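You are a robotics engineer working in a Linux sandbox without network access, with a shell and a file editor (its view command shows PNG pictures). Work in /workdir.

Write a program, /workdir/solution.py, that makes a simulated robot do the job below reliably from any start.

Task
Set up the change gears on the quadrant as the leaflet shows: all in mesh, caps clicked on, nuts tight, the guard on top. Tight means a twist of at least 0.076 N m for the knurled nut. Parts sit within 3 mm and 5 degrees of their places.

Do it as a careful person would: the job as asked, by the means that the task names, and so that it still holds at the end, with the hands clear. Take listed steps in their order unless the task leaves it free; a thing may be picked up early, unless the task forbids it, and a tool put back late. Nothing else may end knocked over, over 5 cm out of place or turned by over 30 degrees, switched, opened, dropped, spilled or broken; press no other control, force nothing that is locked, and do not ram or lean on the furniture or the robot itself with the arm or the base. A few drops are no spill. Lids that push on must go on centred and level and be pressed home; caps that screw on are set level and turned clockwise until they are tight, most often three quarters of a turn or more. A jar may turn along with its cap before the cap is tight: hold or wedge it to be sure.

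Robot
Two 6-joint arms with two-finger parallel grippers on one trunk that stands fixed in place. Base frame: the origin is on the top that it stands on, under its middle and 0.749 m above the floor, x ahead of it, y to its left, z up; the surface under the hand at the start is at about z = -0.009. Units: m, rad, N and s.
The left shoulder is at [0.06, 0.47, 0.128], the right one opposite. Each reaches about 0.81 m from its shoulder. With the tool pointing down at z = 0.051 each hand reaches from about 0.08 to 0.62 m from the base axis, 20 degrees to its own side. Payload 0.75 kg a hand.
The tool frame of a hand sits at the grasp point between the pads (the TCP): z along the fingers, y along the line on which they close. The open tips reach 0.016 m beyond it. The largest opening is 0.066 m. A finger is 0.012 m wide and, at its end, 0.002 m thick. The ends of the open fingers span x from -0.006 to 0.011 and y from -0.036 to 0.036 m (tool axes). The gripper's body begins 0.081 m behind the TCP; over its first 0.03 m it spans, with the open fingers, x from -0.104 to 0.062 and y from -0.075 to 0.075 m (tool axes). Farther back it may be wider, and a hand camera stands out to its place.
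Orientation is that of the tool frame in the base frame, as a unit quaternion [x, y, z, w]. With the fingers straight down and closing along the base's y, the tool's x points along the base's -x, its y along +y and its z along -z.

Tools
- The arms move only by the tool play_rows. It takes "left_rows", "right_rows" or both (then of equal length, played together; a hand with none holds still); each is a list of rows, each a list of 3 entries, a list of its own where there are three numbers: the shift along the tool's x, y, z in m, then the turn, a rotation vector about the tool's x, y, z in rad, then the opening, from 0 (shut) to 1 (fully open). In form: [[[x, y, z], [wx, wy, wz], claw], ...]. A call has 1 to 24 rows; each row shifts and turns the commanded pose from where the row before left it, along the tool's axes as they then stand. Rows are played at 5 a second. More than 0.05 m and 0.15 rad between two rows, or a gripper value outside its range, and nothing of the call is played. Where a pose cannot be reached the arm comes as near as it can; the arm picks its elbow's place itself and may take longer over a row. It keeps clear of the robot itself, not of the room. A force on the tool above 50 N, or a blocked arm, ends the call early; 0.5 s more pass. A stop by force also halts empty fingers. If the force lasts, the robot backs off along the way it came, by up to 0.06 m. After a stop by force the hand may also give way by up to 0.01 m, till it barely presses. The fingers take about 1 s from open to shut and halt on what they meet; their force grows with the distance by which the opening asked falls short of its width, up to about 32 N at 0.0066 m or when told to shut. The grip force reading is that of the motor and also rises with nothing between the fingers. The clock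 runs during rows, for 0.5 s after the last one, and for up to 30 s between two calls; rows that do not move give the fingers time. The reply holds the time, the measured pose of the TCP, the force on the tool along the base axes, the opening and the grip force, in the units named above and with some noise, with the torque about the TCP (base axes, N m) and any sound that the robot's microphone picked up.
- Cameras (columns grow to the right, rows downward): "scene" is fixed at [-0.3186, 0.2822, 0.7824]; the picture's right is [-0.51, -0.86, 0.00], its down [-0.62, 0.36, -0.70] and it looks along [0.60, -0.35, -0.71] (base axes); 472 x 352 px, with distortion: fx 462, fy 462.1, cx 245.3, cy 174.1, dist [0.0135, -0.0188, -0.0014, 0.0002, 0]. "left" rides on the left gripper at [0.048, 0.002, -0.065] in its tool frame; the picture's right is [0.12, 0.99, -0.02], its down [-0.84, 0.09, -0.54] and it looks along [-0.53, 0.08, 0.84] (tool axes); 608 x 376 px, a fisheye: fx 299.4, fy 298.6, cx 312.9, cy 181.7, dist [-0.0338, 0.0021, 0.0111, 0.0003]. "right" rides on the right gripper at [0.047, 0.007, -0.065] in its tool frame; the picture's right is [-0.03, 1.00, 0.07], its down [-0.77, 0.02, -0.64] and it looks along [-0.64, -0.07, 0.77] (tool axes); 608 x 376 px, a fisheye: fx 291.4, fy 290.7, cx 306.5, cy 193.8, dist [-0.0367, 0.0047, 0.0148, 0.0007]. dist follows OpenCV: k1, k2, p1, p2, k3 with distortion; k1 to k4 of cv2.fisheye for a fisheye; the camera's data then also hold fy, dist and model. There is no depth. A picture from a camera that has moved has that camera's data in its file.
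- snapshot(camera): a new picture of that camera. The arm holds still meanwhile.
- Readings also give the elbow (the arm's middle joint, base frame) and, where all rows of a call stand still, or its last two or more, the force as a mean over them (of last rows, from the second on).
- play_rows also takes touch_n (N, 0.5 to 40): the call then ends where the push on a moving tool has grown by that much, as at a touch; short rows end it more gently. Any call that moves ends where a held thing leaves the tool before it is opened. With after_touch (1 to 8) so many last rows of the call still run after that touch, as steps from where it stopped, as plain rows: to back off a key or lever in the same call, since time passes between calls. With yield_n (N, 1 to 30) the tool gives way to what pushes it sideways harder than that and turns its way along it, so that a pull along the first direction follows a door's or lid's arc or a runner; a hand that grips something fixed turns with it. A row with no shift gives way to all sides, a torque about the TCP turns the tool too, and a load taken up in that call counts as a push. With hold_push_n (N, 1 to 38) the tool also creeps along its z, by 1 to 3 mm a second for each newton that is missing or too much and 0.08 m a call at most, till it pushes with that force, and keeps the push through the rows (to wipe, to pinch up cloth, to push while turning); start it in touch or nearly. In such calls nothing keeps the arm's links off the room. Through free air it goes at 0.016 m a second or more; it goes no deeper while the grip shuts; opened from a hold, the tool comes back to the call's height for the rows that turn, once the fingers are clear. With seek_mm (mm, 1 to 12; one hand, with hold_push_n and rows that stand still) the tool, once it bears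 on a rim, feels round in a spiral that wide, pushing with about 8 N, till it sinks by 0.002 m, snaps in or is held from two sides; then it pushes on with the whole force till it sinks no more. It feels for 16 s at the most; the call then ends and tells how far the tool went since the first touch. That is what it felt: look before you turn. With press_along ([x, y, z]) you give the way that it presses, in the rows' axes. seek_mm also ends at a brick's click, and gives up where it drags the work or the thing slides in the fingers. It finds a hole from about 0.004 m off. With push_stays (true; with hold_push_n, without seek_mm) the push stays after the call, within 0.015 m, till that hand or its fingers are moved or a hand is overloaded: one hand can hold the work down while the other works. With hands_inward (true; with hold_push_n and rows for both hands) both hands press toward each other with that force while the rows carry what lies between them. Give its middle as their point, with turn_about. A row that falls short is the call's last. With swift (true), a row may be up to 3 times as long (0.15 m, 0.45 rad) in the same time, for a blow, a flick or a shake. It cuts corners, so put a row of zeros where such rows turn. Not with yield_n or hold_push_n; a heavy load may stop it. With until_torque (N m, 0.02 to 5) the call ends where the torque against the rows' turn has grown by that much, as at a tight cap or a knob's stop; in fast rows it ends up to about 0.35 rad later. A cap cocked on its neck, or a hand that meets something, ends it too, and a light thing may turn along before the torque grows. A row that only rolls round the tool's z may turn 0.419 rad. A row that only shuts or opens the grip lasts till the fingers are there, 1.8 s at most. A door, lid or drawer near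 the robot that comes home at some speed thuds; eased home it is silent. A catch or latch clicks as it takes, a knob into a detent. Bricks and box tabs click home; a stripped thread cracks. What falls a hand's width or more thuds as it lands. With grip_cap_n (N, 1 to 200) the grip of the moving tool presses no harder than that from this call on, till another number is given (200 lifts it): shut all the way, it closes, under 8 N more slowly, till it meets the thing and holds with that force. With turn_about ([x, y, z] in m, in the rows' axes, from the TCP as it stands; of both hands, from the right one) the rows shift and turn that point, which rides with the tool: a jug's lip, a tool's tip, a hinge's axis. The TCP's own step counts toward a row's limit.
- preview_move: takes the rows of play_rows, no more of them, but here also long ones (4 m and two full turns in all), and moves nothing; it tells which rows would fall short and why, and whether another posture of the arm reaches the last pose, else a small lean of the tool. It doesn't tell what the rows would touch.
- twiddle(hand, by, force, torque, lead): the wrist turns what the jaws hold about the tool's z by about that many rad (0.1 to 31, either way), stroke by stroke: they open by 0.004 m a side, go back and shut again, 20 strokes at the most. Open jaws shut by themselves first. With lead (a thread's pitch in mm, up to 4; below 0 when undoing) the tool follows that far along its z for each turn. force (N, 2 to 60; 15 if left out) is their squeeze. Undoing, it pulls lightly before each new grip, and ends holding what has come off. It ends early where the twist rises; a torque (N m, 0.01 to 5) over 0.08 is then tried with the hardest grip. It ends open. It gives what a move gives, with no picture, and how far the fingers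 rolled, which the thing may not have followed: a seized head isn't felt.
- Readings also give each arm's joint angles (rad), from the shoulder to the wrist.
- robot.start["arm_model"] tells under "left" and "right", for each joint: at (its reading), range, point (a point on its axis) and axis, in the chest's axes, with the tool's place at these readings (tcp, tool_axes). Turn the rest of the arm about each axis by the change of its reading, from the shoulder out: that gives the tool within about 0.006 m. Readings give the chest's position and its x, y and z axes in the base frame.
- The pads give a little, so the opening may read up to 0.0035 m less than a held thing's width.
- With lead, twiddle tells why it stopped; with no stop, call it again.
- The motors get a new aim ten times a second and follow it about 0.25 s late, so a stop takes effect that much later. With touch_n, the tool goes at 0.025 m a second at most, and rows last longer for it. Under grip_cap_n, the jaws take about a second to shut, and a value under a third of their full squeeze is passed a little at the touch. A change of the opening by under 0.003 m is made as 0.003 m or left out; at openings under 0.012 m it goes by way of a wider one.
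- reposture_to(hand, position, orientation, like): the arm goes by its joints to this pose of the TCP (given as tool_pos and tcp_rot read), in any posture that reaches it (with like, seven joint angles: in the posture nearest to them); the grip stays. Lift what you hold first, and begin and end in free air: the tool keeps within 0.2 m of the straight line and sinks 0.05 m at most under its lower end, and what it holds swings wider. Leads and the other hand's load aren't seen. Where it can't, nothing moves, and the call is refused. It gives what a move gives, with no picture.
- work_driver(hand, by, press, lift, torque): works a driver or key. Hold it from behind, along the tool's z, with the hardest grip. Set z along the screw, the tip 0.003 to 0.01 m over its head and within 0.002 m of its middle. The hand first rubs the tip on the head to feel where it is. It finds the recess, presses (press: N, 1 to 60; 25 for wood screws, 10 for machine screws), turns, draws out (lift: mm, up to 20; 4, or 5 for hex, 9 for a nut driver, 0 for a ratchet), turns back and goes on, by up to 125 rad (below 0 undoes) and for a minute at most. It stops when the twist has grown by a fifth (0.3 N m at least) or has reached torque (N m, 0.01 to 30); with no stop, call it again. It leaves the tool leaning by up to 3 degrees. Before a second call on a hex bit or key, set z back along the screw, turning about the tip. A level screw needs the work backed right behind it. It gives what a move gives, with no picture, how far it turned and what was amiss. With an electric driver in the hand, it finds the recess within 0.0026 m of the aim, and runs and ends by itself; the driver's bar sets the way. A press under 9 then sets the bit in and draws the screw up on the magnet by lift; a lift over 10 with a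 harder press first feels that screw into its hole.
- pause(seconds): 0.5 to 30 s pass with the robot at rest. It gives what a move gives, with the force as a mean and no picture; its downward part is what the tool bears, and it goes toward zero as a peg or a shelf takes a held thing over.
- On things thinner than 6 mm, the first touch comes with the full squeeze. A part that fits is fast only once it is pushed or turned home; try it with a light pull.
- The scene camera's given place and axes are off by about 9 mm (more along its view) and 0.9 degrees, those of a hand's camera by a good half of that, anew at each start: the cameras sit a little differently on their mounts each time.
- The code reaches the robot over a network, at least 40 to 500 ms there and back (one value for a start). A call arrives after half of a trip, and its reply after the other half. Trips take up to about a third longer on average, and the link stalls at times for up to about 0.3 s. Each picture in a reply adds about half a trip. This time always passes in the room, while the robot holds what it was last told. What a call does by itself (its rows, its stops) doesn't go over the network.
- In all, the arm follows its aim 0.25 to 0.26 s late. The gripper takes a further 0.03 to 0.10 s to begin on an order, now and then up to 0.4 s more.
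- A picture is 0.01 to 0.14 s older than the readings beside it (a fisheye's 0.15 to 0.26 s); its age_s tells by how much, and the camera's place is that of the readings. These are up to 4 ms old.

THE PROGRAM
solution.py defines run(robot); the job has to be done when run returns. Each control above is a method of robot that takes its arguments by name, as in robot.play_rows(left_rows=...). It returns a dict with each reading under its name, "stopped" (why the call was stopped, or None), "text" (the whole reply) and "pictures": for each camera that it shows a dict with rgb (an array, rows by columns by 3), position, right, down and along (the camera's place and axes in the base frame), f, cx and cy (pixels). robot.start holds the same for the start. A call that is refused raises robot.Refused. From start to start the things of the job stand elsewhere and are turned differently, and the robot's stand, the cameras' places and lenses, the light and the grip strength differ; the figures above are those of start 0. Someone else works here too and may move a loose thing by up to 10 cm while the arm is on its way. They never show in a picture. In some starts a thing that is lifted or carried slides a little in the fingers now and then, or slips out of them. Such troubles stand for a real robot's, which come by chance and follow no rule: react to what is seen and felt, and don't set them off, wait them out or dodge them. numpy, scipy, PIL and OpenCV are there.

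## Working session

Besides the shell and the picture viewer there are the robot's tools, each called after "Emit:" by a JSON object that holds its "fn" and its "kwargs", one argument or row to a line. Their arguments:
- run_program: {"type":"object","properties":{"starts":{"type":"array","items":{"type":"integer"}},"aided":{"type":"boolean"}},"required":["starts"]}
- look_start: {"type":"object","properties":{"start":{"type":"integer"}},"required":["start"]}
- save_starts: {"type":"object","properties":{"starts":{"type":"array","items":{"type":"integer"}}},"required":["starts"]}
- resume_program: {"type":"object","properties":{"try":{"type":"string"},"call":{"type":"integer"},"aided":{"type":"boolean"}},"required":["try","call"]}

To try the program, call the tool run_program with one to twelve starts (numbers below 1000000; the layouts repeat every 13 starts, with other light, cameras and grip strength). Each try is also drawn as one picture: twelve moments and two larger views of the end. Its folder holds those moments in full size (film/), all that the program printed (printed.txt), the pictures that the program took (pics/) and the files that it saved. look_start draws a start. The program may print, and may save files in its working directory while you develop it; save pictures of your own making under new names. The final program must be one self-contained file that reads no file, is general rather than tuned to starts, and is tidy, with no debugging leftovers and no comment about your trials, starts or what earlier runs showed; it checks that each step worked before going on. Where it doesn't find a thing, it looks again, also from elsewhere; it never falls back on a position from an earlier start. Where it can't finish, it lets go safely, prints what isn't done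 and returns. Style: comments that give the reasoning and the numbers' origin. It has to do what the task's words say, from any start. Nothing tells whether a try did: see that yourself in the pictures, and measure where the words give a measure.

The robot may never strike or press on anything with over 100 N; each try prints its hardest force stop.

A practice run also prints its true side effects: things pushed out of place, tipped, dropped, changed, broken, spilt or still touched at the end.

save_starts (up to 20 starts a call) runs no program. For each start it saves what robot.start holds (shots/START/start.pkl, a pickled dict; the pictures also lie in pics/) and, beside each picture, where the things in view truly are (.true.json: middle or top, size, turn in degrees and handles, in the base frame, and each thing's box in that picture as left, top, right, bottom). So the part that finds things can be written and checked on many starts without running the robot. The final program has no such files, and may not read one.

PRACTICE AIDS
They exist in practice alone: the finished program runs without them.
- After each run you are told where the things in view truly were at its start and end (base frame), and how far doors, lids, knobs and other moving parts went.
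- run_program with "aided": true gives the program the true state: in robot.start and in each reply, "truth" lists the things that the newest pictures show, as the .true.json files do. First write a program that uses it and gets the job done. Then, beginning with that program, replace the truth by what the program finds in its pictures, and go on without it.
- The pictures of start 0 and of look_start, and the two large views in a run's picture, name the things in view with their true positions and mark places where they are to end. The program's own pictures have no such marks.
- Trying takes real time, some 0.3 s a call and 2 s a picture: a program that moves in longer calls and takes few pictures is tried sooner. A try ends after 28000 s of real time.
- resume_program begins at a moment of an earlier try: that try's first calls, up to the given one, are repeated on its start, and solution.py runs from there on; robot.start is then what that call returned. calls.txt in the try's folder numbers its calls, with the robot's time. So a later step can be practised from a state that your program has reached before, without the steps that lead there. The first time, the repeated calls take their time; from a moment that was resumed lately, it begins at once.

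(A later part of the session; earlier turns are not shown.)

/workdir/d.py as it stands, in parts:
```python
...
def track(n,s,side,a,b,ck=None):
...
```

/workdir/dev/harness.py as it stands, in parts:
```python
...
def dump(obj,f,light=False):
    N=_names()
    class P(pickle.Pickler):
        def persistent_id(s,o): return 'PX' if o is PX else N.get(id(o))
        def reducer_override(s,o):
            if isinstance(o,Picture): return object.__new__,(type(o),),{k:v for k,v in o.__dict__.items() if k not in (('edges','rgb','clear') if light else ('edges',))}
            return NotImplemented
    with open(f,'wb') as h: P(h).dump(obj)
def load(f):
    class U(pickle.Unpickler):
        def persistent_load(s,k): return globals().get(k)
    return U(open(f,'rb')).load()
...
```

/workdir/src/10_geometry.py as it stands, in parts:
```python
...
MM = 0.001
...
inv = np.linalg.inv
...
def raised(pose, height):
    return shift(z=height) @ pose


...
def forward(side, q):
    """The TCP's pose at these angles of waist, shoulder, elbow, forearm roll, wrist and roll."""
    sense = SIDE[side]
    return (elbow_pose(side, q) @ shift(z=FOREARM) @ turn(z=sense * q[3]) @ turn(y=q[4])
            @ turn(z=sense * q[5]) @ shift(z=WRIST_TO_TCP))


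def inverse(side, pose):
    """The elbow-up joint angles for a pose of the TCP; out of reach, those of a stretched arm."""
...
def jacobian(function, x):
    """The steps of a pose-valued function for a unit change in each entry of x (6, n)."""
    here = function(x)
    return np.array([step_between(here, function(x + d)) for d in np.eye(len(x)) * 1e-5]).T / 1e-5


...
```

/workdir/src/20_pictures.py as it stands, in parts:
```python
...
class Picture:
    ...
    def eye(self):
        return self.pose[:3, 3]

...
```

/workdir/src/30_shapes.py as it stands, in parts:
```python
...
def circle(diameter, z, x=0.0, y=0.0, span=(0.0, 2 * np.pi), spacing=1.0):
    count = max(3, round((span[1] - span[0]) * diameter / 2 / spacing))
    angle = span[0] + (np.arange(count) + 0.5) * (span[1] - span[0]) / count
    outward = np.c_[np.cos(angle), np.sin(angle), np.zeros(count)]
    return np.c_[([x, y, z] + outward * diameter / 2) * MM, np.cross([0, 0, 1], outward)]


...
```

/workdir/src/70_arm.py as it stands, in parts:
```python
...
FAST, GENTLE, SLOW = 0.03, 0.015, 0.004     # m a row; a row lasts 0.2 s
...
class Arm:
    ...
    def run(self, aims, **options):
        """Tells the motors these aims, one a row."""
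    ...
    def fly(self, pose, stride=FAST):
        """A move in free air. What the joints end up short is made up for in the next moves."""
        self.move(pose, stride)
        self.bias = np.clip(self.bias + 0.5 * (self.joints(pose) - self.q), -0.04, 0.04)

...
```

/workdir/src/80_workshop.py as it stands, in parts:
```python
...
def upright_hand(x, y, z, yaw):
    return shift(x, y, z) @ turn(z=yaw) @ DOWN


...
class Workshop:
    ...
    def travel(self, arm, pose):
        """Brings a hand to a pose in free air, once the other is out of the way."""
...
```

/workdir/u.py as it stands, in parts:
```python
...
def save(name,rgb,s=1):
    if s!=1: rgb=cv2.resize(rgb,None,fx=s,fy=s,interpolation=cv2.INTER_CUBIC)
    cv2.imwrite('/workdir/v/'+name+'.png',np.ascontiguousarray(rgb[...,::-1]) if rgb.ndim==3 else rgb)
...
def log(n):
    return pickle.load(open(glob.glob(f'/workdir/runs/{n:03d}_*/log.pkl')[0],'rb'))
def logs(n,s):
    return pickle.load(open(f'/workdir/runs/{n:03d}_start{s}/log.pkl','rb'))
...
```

```bash
cd /workdir && python - <<'E'
exec(open('d.py').read())
np.set_printoptions(precision=1)
for s,a,b in((0,269,288),(3,430,453)):
  w,arm,R=track(19,s,'left',a,b); L={k:r for k,_,_,r in logs(19,s)}; last=R[0]
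  for e in R:
    k,aim,q,f,n=e; r=L[k]; J=jacobian(lambda x:forward('left',x),q); tau=-J.T@np.r_[f,r['left_torque']]
    print(k,n,'t%.1f'%r['time_s'],'daim',(aim-last[1])[[0,1,2,4]]*1000,'dq',(q-last[2])[[0,1,2,4]]*1000,'aim-q',(aim-q)[[0,1,2,4]]*1000,'tau',tau[[0,1,2,4]]*10); last=e
E
```

```text
270 3 t375.4 daim [0. 0. 0. 0.] dq [0. 0. 0. 0.] aim-q [  6.8   7.3   0.5 -13.3] tau [-0.2 10.7 10.5  0.1]
271 2 t376.4 daim [  0.5 -11.8   2.1   2.2] dq [-0.2  0.   4.2 -3.9] aim-q [ 7.5 -4.5 -1.6 -7.3] tau [ 0.4 -2.1  5.2  5.8]
272 6 t378.1 daim [  0.6  40.2  17.4 -45.5] dq [  1.8  27.6  18.4 -47. ] aim-q [ 6.3  8.1 -2.6 -5.9] tau [ 1.  13.5 13.7  0.7]
274 3 t379.8 daim [ 0. -0.  0.  0.] dq [1.9 0.2 0.6 0.4] aim-q [ 4.3  7.9 -3.2 -6.2] tau [ 0.9 18.3 10.2  0.5]
275 7 t381.8 daim [   2.8 -111.3  -59.1  145.7] dq [  1.7 -89.8 -50.7 149.2] aim-q [  5.5 -13.6 -11.5  -9.8] tau [ -2.2 -16.1  -8.1   4.8]
277 6 t384.2 daim [  1.3 -73.1 -66.4 143.8] dq [  0.1 -74.3 -64.6 140.3] aim-q [  6.6 -12.4 -13.2  -6.3] tau [  2.5 -16.1  -8.4   5.7]
278 14 t387.6 daim [ -47.9  650.6 -947.8  297.2] dq [ -38.7  631.5 -934.3  287.8] aim-q [ -2.5   6.7 -26.8   3. ] tau [  2.4 -13.5 -36.4 -24.1]
279 6 t389.4 daim [ -2.1  22.3  53.8 -69.8] dq [ -2.6  21.8  39.1 -67. ] aim-q [ -2.1   7.2 -12.1   0.2] tau [ 0.4 13.8 11.3  1.4]
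281 5 t391.5 daim [ -5.7  18.2  10.4 -28. ] dq [ -3.9  22.4   2.9 -19.6] aim-q [-3.9  3.  -4.6 -8.2] tau [ 0.5 11.   5.8 -1.6]
282 4 t392.9 daim [ -0.9 -18.7   1.4   0.6] dq [-1.4 -0.1  6.8 -4.4] aim-q [ -3.3 -15.5 -10.1  -3.2] tau [-1.1  1.4 28.1 21.5]
283 2 t393.9 daim [-0.7 -1.2 -4.3  1.6] dq [-0.3  0.1  0.   0.5] aim-q [ -3.7 -16.8 -14.5  -2. ] tau [ 0.5 -4.7 18.6 16.8]
284 2 t394.9 daim [-0.8 -1.5 -0.4 -0.1] dq [-0.3 -0.   0.   0. ] aim-q [ -4.2 -18.3 -14.9  -2.2] tau [  0.5 -14.3  -2.1   6.2]
285 2 t395.9 daim [-0.7 -1.4 -0.4  0. ] dq [-0.3 -0.   0.   1.8] aim-q [ -4.5 -19.7 -15.3  -3.9] tau [ -1.5 -19.5  -8.8   3.2]
286 2 t396.9 daim [-0.5 -1.4 -0.4 -1.4] dq [-0.6 -0.   0.   0. ] aim-q [ -4.5 -21.  -15.7  -5.4] tau [-0.2 -6.9  9.3  9.7]
287 2 t397.9 daim [-0.2 -1.4 -0.4 -0.9] dq [-0.1 -0.  -0.   0. ] aim-q [ -4.6 -22.4 -16.1  -6.3] tau [ -3.3 -21.7 -13.4   0. ]
288 11 t400.7 daim [ -0.7  48.1  44.9 -74.3] dq [ -1.1  -8.9  28.7 -73.8] aim-q [-4.1 34.7  0.1 -6.8] tau [ -6.1 103.8  54.6  -4.6]
431 6 t650.6 daim [0. 0. 0. 0.] dq [0. 0. 0. 0.] aim-q [ 15.9  -7.7  12.8 -12.6] tau [-1.6 12.4 17.2  3.4]
433 3 t652.1 daim [  2.8   8.1  10.6 -21.8] dq [ -0.5   0.7  17.3 -24.3] aim-q [ 19.3  -0.2   6.1 -10.1] tau [ 1.8 10.  12.3  1.4]
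434 2 t653.2 daim [ 2.6  3.5 -9.   3.2] dq [ 4.1  7.6  0.2 -1.7] aim-q [17.8 -4.3 -3.2 -5.2] tau [ -0.2   1.  -13.   -8.1]
435 5 t654.8 daim [ -0.3  34.6  19.9 -47.7] dq [  1.1  35.1  12.5 -55.8] aim-q [16.3 -4.8  4.2  2.9] tau [-0.8 11.6 13.9  1.9]
436 3 t656.0 daim [ -0.3 -13.   -8.   13.5] dq [ 0.7 -0.1 -0.7 18.4] aim-q [ 15.3 -17.8  -3.1  -2. ] tau [ -0.2 -11.2 -23.4  -7.9]
437 2 t657.0 daim [-0.6 -1.6  0.1 -8.8] dq [ 3.6  0.  -1.7 -2.9] aim-q [ 11.1 -19.4  -1.3  -7.8] tau [  1.7  -9.1 -13.3  -5.7]
439 3 t658.7 daim [0. 0. 0. 0.] dq [ 0.1 -0.   0.3 -1.6] aim-q [ 11.1 -19.3  -1.6  -6.2] tau [  2.5  -7.6 -14.6  -8. ]
440 7 t660.8 daim [   2.  -100.4  -55.6  149.9] dq [  2.4 -94.2 -50.5 144.9] aim-q [ 10.6 -25.6  -6.8  -1.2] tau [  3.3 -19.   -5.4   4.4]
442 6 t663.3 daim [  1.2 -42.2 -33.8  76.2] dq [ -0.3 -33.8 -36.1  77.6] aim-q [ 12.2 -34.   -4.5  -2.7] tau [  1.7 -21.2 -13.8   4.7]
443 18 t667.5 daim [  683.9   804.3 -1245.2   442.9] dq [  686.9   779.9 -1229.8   439.4] aim-q [  9.1  -9.6 -19.9   0.8] tau [ -3.1 -28.5 -51.5 -34.1]
444 6 t669.3 daim [ -6.7   4.4  13.6 -23.4] dq [ -0.2   7.3  -0.3 -13.9] aim-q [  2.7 -12.5  -6.   -8.6] tau [-4.1 -0.2 -2.8 -3.6]
446 6 t671.8 daim [ -1.8  15.4  30.9 -33.6] dq [  0.3   9.3  32.7 -40.1] aim-q [ 0.6 -6.4 -7.9 -2.2] tau [-3.8 10.  10.4  3.6]
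447 4 t673.2 daim [ -2.6  -5.9 -16.7   8.6] dq [-3.4  0.8  0.3  4.7] aim-q [  1.3 -13.1 -24.9   1.8] tau [ -1.5 -14.2 -22.4 -14.9]
448 2 t674.2 daim [-0.1  1.1 -4.8 -0.7] dq [-0.1 -0.1 -7.1  1.3] aim-q [  1.3 -11.9 -22.7  -0.3] tau [ -0.8 -30.  -42.1 -24.9]
449 2 t675.3 daim [-0.8  2.2  3.  -0.3] dq [  0.1   0.3   2.5 -11.3] aim-q [  0.4  -9.9 -22.2  10.7] tau [ 1.4  5.  18.  13.6]
450 2 t676.3 daim [-0.9  1.7 -3.9  9.2] dq [ 0.3 -0.2 -0.1  8.5] aim-q [ -0.8  -8.  -25.9  11.4] tau [ -5.5 -16.6 -24.8 -14.1]
451 2 t677.3 daim [-1.1  2.4 -2.2 -1.2] dq [0. 0. 0. 0.] aim-q [ -1.9  -5.6 -28.2  10.2] tau [  2.2 -13.7 -27.4 -18. ]
452 2 t678.3 daim [-1.   2.1 -2.3  1.5] dq [0. 0. 0. 0.] aim-q [ -2.9  -3.5 -30.5  11.7] tau [ -0.3 -13.7 -23.1 -13.8]
453 7 t680.3 daim [ -1.   22.6  30.9 -37.7] dq [ -2.2  10.5  11.5 -26.6] aim-q [ -1.7   8.6 -11.1   0.6] tau [-6.  78.3 59.4 14.6]
```

```bash
cd /workdir && cat > dev/e1.py <<'E'
def main(robot,w):
    arm=w.arms[0]
    w.travel(arm,upright_hand(0.26,0.0,0.10,-1.0)); arm.fly(upright_hand(0.26,0.0,0.085,-1.0),SLOW)
    R=[]
    def go(d,n=2):
        a=arm.aim+np.array(d)/1000; arm.run([a]*n); R.append((arm.aim.copy(),arm.q.copy(),arm.reply['left_wrist_force']))
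    for j,st,n in ((4,3,7),(2,4,8),(1,5,8),(0,2,6)):
        for sg in [1]*3+[-1]*(n+3)+[1]*n: go(np.eye(6)[j]*st*sg)
    for k in range(8): go([0,-20*(-1)**k,0,0,0,0])
    for k in range(8): go([0,0,-12*(-1)**k,0,0,0])
    pickle.dump(R,open('R.pkl','wb'))
E
./mk dev/e1.py 019_start0 255
```

```text
(no output)
```

Emit:
{"fn": "resume_program", "kwargs": {
  "try": "019_start0",
  "call": 255
}}

```text
start 0: the program ran to its end; ended at 463 s after 104 calls; force stops 0; side effects: none; picture: runs/020_start0/film.png
truly, at the start (base frame, m): black change wheel middle [0.164, 0.181, -0.004], turned -174.0 degrees; red change wheel middle [0.288, -0.539, -0.004], turned -106.0 degrees; gold change wheel middle [0.168, 0.043, -0.004], turned 132.0 degrees; green change wheel middle [0.258, 0.22, -0.004], turned 56.0 degrees; silver change wheel middle [0.19, 0.266, -0.004], turned 175.0 degrees; blue change wheel middle [0.433, 0.233, -0.004], turned -151.0 degrees; keyed sleeve middle [0.489, -0.334, 0.003], turned -168.0 degrees; keyed sleeve middle [0.508, -0.201, 0.003], turned -52.0 degrees; keyed sleeve middle [0.354, -0.233, 0.003], turned 129.0 degrees; keyed sleeve middle [0.3, -0.202, 0.003], turned 155.0 degrees; spacing collar middle [0.18, -0.077, -0.004], turned -68.0 degrees; spacing collar middle [0.443, 0.152, -0.004], turned -93.0 degrees; gear guard middle [0.437, -0.013, 0.005], turned -101.0 degrees; knurled nut middle [0.321, -0.279, 0.002], turned -13.0 degrees; retaining cap middle [0.156, 0.003, -0.003], turned -156.0 degrees; knurled nut middle [0.365, -0.384, 0.002], turned -61.0 degrees
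truly, at the end (base frame, m): black change wheel middle [0.164, 0.181, -0.004], turned -174.0 degrees; red change wheel middle [0.288, -0.539, -0.004], turned -106.0 degrees; gold change wheel middle [0.168, 0.043, -0.004], turned 132.0 degrees; green change wheel middle [0.258, 0.22, -0.004], turned 56.0 degrees; silver change wheel middle [0.19, 0.266, -0.004], turned 175.0 degrees; blue change wheel middle [0.433, 0.233, -0.004], turned -151.0 degrees; keyed sleeve middle [0.29, -0.112, 0.017], turned -125.0 degrees; keyed sleeve middle [0.268, -0.075, 0.017], turned -106.0 degrees; keyed sleeve middle [0.28, -0.035, 0.017], turned -114.0 degrees; keyed sleeve middle [0.259, 0.0, 0.017], turned 107.0 degrees; spacing collar middle [0.18, -0.077, -0.004], turned -68.0 degrees; spacing collar middle [0.443, 0.152, -0.004], turned -93.0 degrees; gear guard middle [0.437, -0.013, 0.005], turned -101.0 degrees; knurled nut middle [0.321, -0.279, 0.002], turned -13.0 degrees; retaining cap middle [0.156, 0.003, -0.003], turned -156.0 degrees; knurled nut middle [0.365, -0.384, 0.002], turned -61.0 degrees
calls 359 real 56 cpu 1
```

```bash
cd /workdir && cat >> u.py <<'E'
def plot(series,name='a',w=1300,h=200):
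    ims=[]
    for title,ys in series:
        im=np.full((h,w,3),255,np.uint8); lo=min(np.min(y) for y in ys); hi=max(np.max(y) for y in ys)+1e-9
        for x in range(0,len(ys[0]),10): X=int(10+x*(w-20)/len(ys[0])); cv2.line(im,(X,0),(X,h),(225,225,225))
        for y,c in zip(ys,[(220,0,0),(0,0,220),(0,150,0),(0,0,0)]):
            P=np.c_[10+np.arange(len(y))*(w-20)/len(y),h-8-(np.array(y)-lo)/(hi-lo)*(h-16)].astype(np.int32)
            cv2.polylines(im,[P],False,c,1,cv2.LINE_AA); [cv2.circle(im,tuple(map(int,p)),2,c,-1) for p in P]
        cv2.putText(im,'%s %.1f..%.1f'%(title,lo,hi),(4,14),0,.45,(0,0,0)); im[-1]=0; ims.append(im)
    save(name,np.vstack(ims))
E
python - <<'E'
exec(open('d.py').read())
R=pickle.load(open(glob.glob('runs/020*/R.pkl')[0],'rb')); A,Q,F=map(np.array,zip(*R))
plot([('j%d'%j,[(A[:,j]-Q[0,j])*1000,(Q[:,j]-Q[0,j])*1000]) for j in (0,1,2,4)])
E
```

```text
(no output)
```

View /workdir/v/a.png

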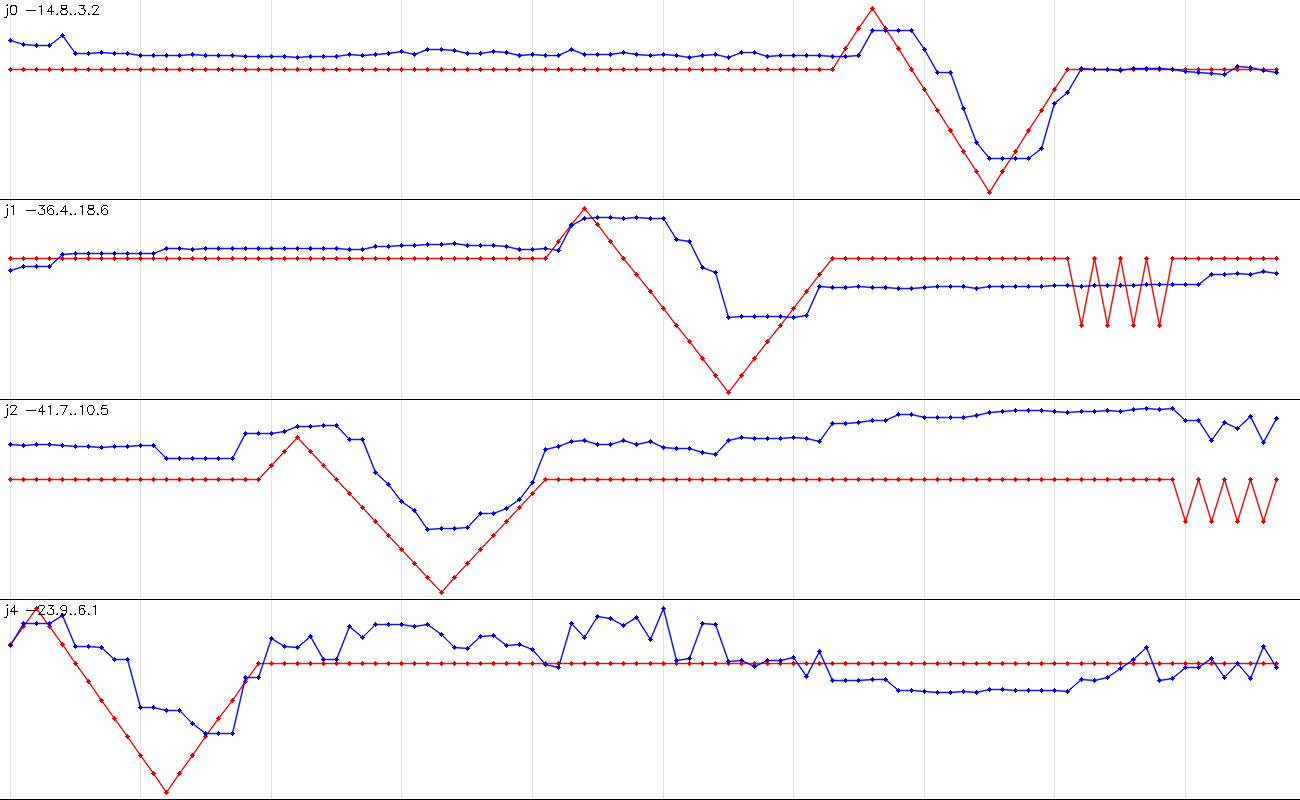

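```bash
cd /workdir && python - <<'E'
exec(open('d.py').read())
R=pickle.load(open(glob.glob('runs/020*/R.pkl')[0],'rb')); A,Q,F=map(np.array,zip(*R))
L=[r for k,n,kw,r in log(20) if n=='play_rows'][-len(R):]; T=np.array([r['left_torque'] for r in L])
J=jacobian(lambda x:forward('left',x),Q[0]); tau=-np.c_[F,T]@J
print(J); E=(A-Q)*1000
plot([('tau%d'%j,[(E[:,j]-E[:,j].mean())/E[:,j].std()*tau[:,j].std()+tau[:,j].mean(),tau[:,j]]) for j in (0,1,2,4)]+[('F',list(F.T)),('T',list(T.T))],h=150)
E
```

```text
[[-0.46 -0.02 -0.1  -0.18 -0.07  0.  ]
 [-0.2   0.05  0.25 -0.07  0.19  0.  ]
 [ 0.   -0.51 -0.29 -0.01  0.01  0.  ]
 [-0.    0.93  0.93 -0.37  0.93 -0.03]
 [ 0.    0.38  0.38  0.9   0.37 -0.04]
 [-1.   -0.    0.    0.23  0.05  1.  ]]
```

View /workdir/v/a.png

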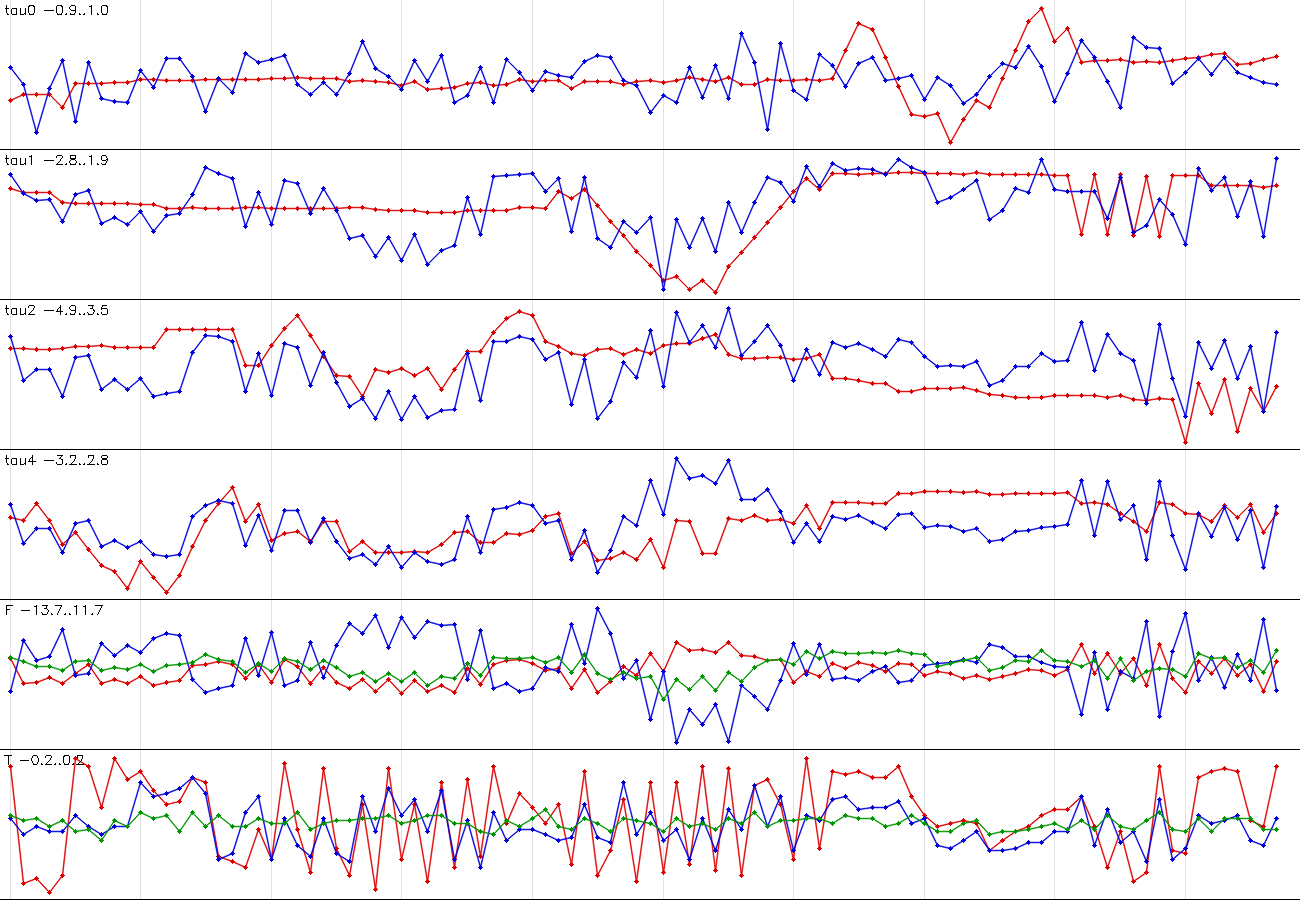

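```bash
cd /workdir && cat > dev/e1.py <<'E'
def main(robot,w):
    arm=w.arms[0]
    w.travel(arm,upright_hand(0.26,0.0,0.10,-1.0)); arm.fly(upright_hand(0.26,0.0,0.085,-1.0),SLOW)
    R=[]
    def go(d,k=0.02):
        a=arm.aim+np.array(d)/1000; arm.run([a+[0,0,0,0,0,k],a]); R.append((arm.aim.copy(),arm.q.copy(),arm.reply['left_wrist_force']))
    for j,st,n in ((4,3,7),(2,4,8),(1,5,8)):
        for sg in [1]*3+[-1]*(n+3)+[1]*n: go(np.eye(6)[j]*st*sg)
    for sg in [-1]*16+[1]*16: go((inverse('left',raised(forward('left',arm.aim),1.5*MM*sg))-arm.aim)*1000,0)
    pickle.dump(R,open('R.pkl','wb'))
E
./mk dev/e1.py 019_start0 255
```

```text
(no output)
```

Emit:
{"fn": "resume_program", "kwargs": {
  "try": "019_start0",
  "call": 255
}}

```text
start 0: the program ran to its end; ended at 462 s after 102 calls; force stops 0; side effects: none; picture: runs/021_start0/film.png
truly, at the start (base frame, m): black change wheel middle [0.164, 0.181, -0.004], turned -174.0 degrees; red change wheel middle [0.288, -0.539, -0.004], turned -106.0 degrees; gold change wheel middle [0.168, 0.043, -0.004], turned 132.0 degrees; green change wheel middle [0.258, 0.22, -0.004], turned 56.0 degrees; silver change wheel middle [0.19, 0.266, -0.004], turned 175.0 degrees; blue change wheel middle [0.433, 0.233, -0.004], turned -151.0 degrees; keyed sleeve middle [0.489, -0.334, 0.003], turned -168.0 degrees; keyed sleeve middle [0.508, -0.201, 0.003], turned -52.0 degrees; keyed sleeve middle [0.354, -0.233, 0.003], turned 129.0 degrees; keyed sleeve middle [0.3, -0.202, 0.003], turned 155.0 degrees; spacing collar middle [0.18, -0.077, -0.004], turned -68.0 degrees; spacing collar middle [0.443, 0.152, -0.004], turned -93.0 degrees; gear guard middle [0.437, -0.013, 0.005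], turned -101.0 degrees; knurled nut middle [0.321, -0.279, 0.002], turned -13.0 degrees; retaining cap middle [0.156, 0.003, -0.003], turned -156.0 degrees; knurled nut middle [0.365, -0.384, 0.002], turned -61.0 degrees
truly, at the end (base frame, m): black change wheel middle [0.164, 0.181, -0.004], turned -174.0 degrees; red change wheel middle [0.288, -0.539, -0.004], turned -106.0 degrees; gold change wheel middle [0.168, 0.043, -0.004], turned 132.0 degrees; green change wheel middle [0.258, 0.22, -0.004], turned 56.0 degrees; silver change wheel middle [0.19, 0.266, -0.004], turned 175.0 degrees; blue change wheel middle [0.433, 0.233, -0.004], turned -151.0 degrees; keyed sleeve middle [0.29, -0.112, 0.017], turned -125.0 degrees; keyed sleeve middle [0.268, -0.075, 0.017], turned -106.0 degrees; keyed sleeve middle [0.28, -0.035, 0.017], turned -114.0 degrees; keyed sleeve middle [0.259, 0.0, 0.017], turned 107.0 degrees; spacing collar middle [0.18, -0.077, -0.004], turned -68.0 degrees; spacing collar middle [0.443, 0.152, -0.004], turned -93.0 degrees; gear guard middle [0.437, -0.013, 0.005], turned -101.0 degrees; knurled nut middle [0.321, -0.279, 0.002], turned -13.0 degrees; retaining cap middle [0.156, 0.003, -0.003], turned -156.0 degrees; knurled nut middle [0.365, -0.384, 0.002], turned -61.0 degrees
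calls 357 real 53 cpu 1
```

```bash
cd /workdir && python - <<'E'
exec(open('d.py').read())
R=pickle.load(open(glob.glob('runs/021*/R.pkl')[0],'rb')); A,Q,F=map(np.array,zip(*R))
plot([('j%d'%j,[(A[:,j]-Q[0,j])*1000,(Q[:,j]-Q[0,j])*1000]) for j in (1,2,4)],h=220)
E
```

```text
(no output)
```

View /workdir/v/a.png

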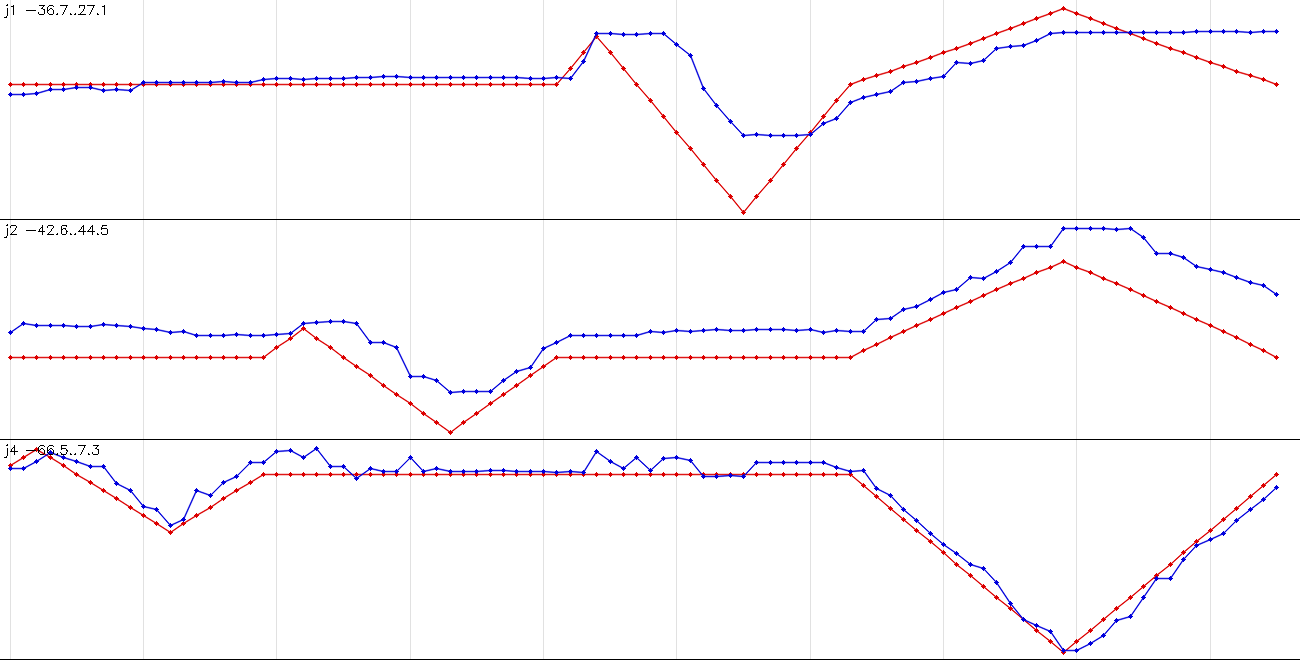

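```bash
cd /workdir && cat > dev/ikfit.py <<'E'
exec(open('d.py').read())
import math
D=[]
for n in (20,21):
    R=pickle.load(open(glob.glob('runs/%03d*/R.pkl'%n)[0],'rb')); A,Q,F=map(np.array,zip(*R)); D.append((A,Q))
J0=jacobian(lambda x:forward('left',x),D[0][1][0])
def sim(A,n,lam,w,tp,tr,sub,mode):
    W=np.r_[1,1,1,w,w,w]; Jw=J0*W[:,None]; G=Jw.T@inv(Jw@Jw.T+lam**2*np.eye(6))@Jw
    x=A[0].copy(); prev=A[0]; out=[]
    for i,a in enumerate(A):
        rows=[a+[0,0,0,0,0,0.02*(n==21 and i<64)],a]; o=[]
        for r in rows:
            for s in range(1,sub+1):
                t=prev+(r-prev)*s/sub
                for it in range(40):
                    e=J0@(t-x)
                    ok=e[:3]@e[:3]<tp*tp and e[3:]@e[3:]<tr*tr
                    if ok and (mode==0 or it>0): break
                    x=x+G@(t-x)
            prev=r; o.append(x)
        out.append(o)
    return np.array(out)
def score(X,Q):
    tot=[]
    for j,fs in ((1,np.arange(8,16,1.)),(2,np.arange(3,10,1.)),(4,np.arange(0.5,5,.5))):
        fs=fs/1000; y=np.full(len(fs),X[0,0,j]); Y=[]
        for o in X[:,:,j]:
            for v in o: y=np.clip(y,v-fs,v+fs)
            Y.append(y)
        E=(np.array(Y)-Q[:,j:j+1])[45 if j==1 else 22 if j==2 else 3:]; s=E.std(0); tot.append((s.min()*1000,fs[s.argmin()]*1000))
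    return np.array(tot)
res=[]
print([score(np.stack([A,A],1),Q).ravel() for A,Q in D])
for lam,w,tp,tr,sub in itertools.product((0.01,0.02,0.03,0.05,0.1),(0.1,0.2,0.3,0.5,1),(2e-4,5e-4,1e-3,1.5e-3,2e-3,3e-3),(0.005,0.01,0.02,0.03),(1,2)):
    S=[score(sim(A,n,lam,w,tp,tr,sub,0),Q) for n,(A,Q) in zip((20,21),D)]
    res.append((sum(s[:,0].sum() for s in S),(lam,w,tp,tr,sub),S))
for r in sorted(res,key=lambda r:r[0])[:8]: print(round(r[0],2),r[1],[s.ravel() for s in r[2]])
E
time python dev/ikfit.py
```

```text
[array([ 2.51, 15.  ,  5.23,  3.  ,  3.8 ,  4.5 ]), array([ 2.56, 15.  ,  3.51,  6.  ,  3.59,  1.  ])]
19.61 (0.1, 1, 0.0015, 0.01, 2) [array([ 2.48, 15.  ,  4.56,  3.  ,  3.74,  2.5 ]), array([ 2.76, 15.  ,  3.21,  4.  ,  2.86,  0.5 ])]
19.69 (0.1, 0.5, 0.0015, 0.01, 2) [array([ 2.48, 15.  ,  4.54,  3.  ,  3.77,  2.5 ]), array([ 2.82, 15.  ,  3.24,  4.  ,  2.84,  0.5 ])]
19.83 (0.1, 0.5, 0.0015, 0.02, 2) [array([ 2.48, 15.  ,  4.54,  3.  ,  3.77,  2.5 ]), array([ 2.82, 15.  ,  3.18,  4.  ,  3.05,  0.5 ])]
20.1 (0.05, 1, 0.0015, 0.02, 2) [array([ 2.51, 15.  ,  5.07,  3.  ,  3.72,  2.5 ]), array([ 2.6 , 15.  ,  3.19,  5.  ,  3.  ,  1.  ])]
20.19 (0.05, 0.3, 0.0015, 0.02, 2) [array([ 2.5 , 15.  ,  5.04,  3.  ,  3.74,  2.5 ]), array([ 2.64, 15.  ,  3.19,  5.  ,  3.08,  0.5 ])]
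20.23 (0.1, 0.2, 0.0002, 0.005, 1) [array([ 2.36, 15.  ,  4.59,  3.  ,  3.76,  4.5 ]), array([ 2.94, 15.  ,  3.46,  4.  ,  3.12,  0.5 ])]
20.23 (0.1, 0.2, 0.0002, 0.01, 1) [array([ 2.36, 15.  ,  4.59,  3.  ,  3.76,  4.5 ]), array([ 2.94, 15.  ,  3.46,  4.  ,  3.12,  0.5 ])]
20.24 (0.05, 1, 0.003, 0.02, 1) [array([ 2.28, 15.  ,  4.96,  3.  ,  3.81,  2.5 ]), array([ 2.65, 15.  ,  3.32,  5.  ,  3.21,  0.5 ])]
real	0m10.333s
user	0m10.482s
sys	0m0.019s
```

```bash
cd /workdir && python - <<'E'
exec(open('d.py').read())
np.set_printoptions(precision=1)
for n in (20,21):
    R=pickle.load(open(glob.glob('runs/%03d*/R.pkl'%n)[0],'rb')); A,Q,F=map(np.array,zip(*R))
    L=[r for k,_,kw,r in log(n) if _=='play_rows'][-len(R):]; T=np.array([r['left_torque'] for r in L])@[.93,.38,0]; t=np.array([r['time_s'] for r in L])
    for a,b in((20,42),(42,64),(64,96)):
        print(n,a,b)
        for nm,v in(('sh',(Q-A)[:,1]*1000),('el',(Q-A)[:,2]*1000),('wr',(Q-A)[:,4]*1000),('T',T*100),('Fr',F@[.38,-.93,0])): print('%3s'%nm,' '.join('%3.0f'%x for x in v[a:b]))
print(L[-1].keys())
E
tail -3 runs/021_start0/calls.txt | cut -c1-300
```

```text
20 20 42
 sh   3   3   3   3   3   3   3   3   3   4   4   4   4   4   4   4   4   4   4   2   3   3
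 el   9   6   3   7  11  15  15  19  14  15  14  15  14  18  14  10  10   6   4   2   3   8
 wr   4   3   3   4   1   1   6   4   6   6   6   6   6   5   3   2   4   4   3   3   2  -0
  T -17  21  -5 -21  19 -13 -23  10 -23  24 -11  10 -21  19 -20  15 -17  21  -2   9   5  -2
 Fr  -7   3   2  -6   1  -5  -9  -7 -11  -5 -11  -7 -10  -9 -10   2  -8   4   3   5   4  -1
20 42 64
 sh  -3  -0  -3   2   7  12  17  22  27  26  30  27  31  22  17  13   8   2  -3  -7  -3  -9
 el   9  11  11  10  10  11  10  11   9   9   9   8   7  11  12  12  12  12  12  12  11  16
 wr  -1   6   4   8   7   6   7   4   9   1   1   6   6   0   0  -0   0   0   1  -2   2  -3
  T   4 -16  20 -20 -12  14 -21  15 -19  13 -19  20 -20  20 -18  18  15  10 -16  23  -8  21
 Fr   0  -9  -1 -13  -7   2  -2  10   0  15   8  11   7  15   4   6   8   3  -6   1  -5   2
20 64 96
 sh  -9  -9  -9  -9  -9  -9  -9  -9  -9  -8  -9  -8  -8  -9  -9  -9  -8  -8  12  -8  12  -8  12  -8  12  -8  -8  -8  -5  -5  -5  -5
 el  16  16  17  17  18  18  18  18  18  18  18  19  19  20  20  20  19  19  19  19  20  19  20  20  20  20  29  17  23  16  26  18
 wr  -3  -3  -3  -3  -4  -4  -5  -5  -5  -5  -5  -4  -4  -4  -4  -4  -4  -5  -3  -3  -2  -1   1   2  -3  -2  -1  -1   1  -2  -0  -2
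  T  21  20  18  18  23   9   4  -4  -3  -1  -1 -13  -9  -6  -4   0   4   4  13  -4 -13  -5 -21 -22  23 -14 -14  17  18  19  19  -1
 Fr   1   2   1  -1   3   2  -1  -1  -1  -2  -2  -5  -4  -3  -2  -1  -1  -0  10  -3   8   0   2 -10  10  -4 -11   3  -2   4  -3   2
21 20 42
 sh   2   2   2   2   2   2   2   2   2   2   2   2   2   2   2   2   2   2   2   2   2   2
 el   6   2   2   7  11  15  18  14  18  20  12  16  18  17  13   9   5   6   6   4   8   6
 wr   8   8   6   9   3   3  -1   2   1   1   6   1   2   1   1   1   1   1   1   1   1   1
  T   5  19  21 -20  18  11  22 -21  21  -1   6  17 -24  22 -20  18 -19   3   7   0  14   3
 Fr  -3   3   3 -11   2  -5  -1 -10  -3  -8  -5  -5 -10  -2  -6   5   3   1   4   4   3   4
21 42 64
 sh  -3  -3   1   6  11  16  21  26  28  29  24  23  23  24  19  14   9   4  -1  -2  -6  -6
 el   9   9   9   9   9   9  11  10  11  11  11  12  11  11  12  12  12  12  12  10  11  11
 wr   1   1   8   4   2   6   1   6   6   5  -1  -1  -1  -1   4   4   4   4   4   4   2   1
  T   4  17  15 -23  16 -16 -14  -9  15  11  18   0  21   5 -20   7 -22  23  23   6  12 -21
 Fr  -3  -0  -4  -3   9  -1   2   2   8   6  14  14  14  12   2   4  -4  -0   1  -5  -0  -3
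21 64 96
 sh  -6  -6  -6  -5  -6  -7  -8  -5  -6  -7  -5  -5  -7  -7  -6  -8  -6  -4  -3  -1   0   2   3   5   6   8  10  11  12  14  15  16
 el   8  11   8  10   8   8   9   8  10   7   8   9  13  11   9  14  17  19  21  23  26  25  20  23  24  23  24  25  26  26  28  27
 wr   5   3   5   3   4   3   3   4   4   7   5   2  -0   2   4   1  -3  -5  -6  -5  -7  -4  -1  -5  -2  -1  -3  -5  -4  -4  -5  -5
  T  18  19  20  23  25  22  19  24  19  22  19  20  17  20  21  14   0 -21 -24 -19 -23 -20 -21 -11 -22 -18 -23 -25 -26 -17 -20 -21
 Fr   1   2   0   2  -0   3   1   1  -1   2  -1   1  -0   1   1  -1  -1  -3  -6  -8  -7  -7  -7  -0  -6  -5  -4  -4  -3  -3  -0  -1
dict_keys(['stopped', 'time_s', 'left_tool_pos', 'left_tcp_rot', 'left_wrist_force', 'left_torque', 'left_finger_gap', 'left_grasp_force', 'left_joint angles', 'left_elbow', 'right_tool_pos', 'right_tcp_rot', 'right_wrist_force', 'right_torque', 'right_finger_gap', 'right_grasp_force', 'right_joint angles', 'right_elbow', "left joints allow a turn about the tool's z of", 'chest position', 'chest axes'])
355 459.7 s play_rows
356 460.6 s play_rows
357 461.7 s play_rows
```

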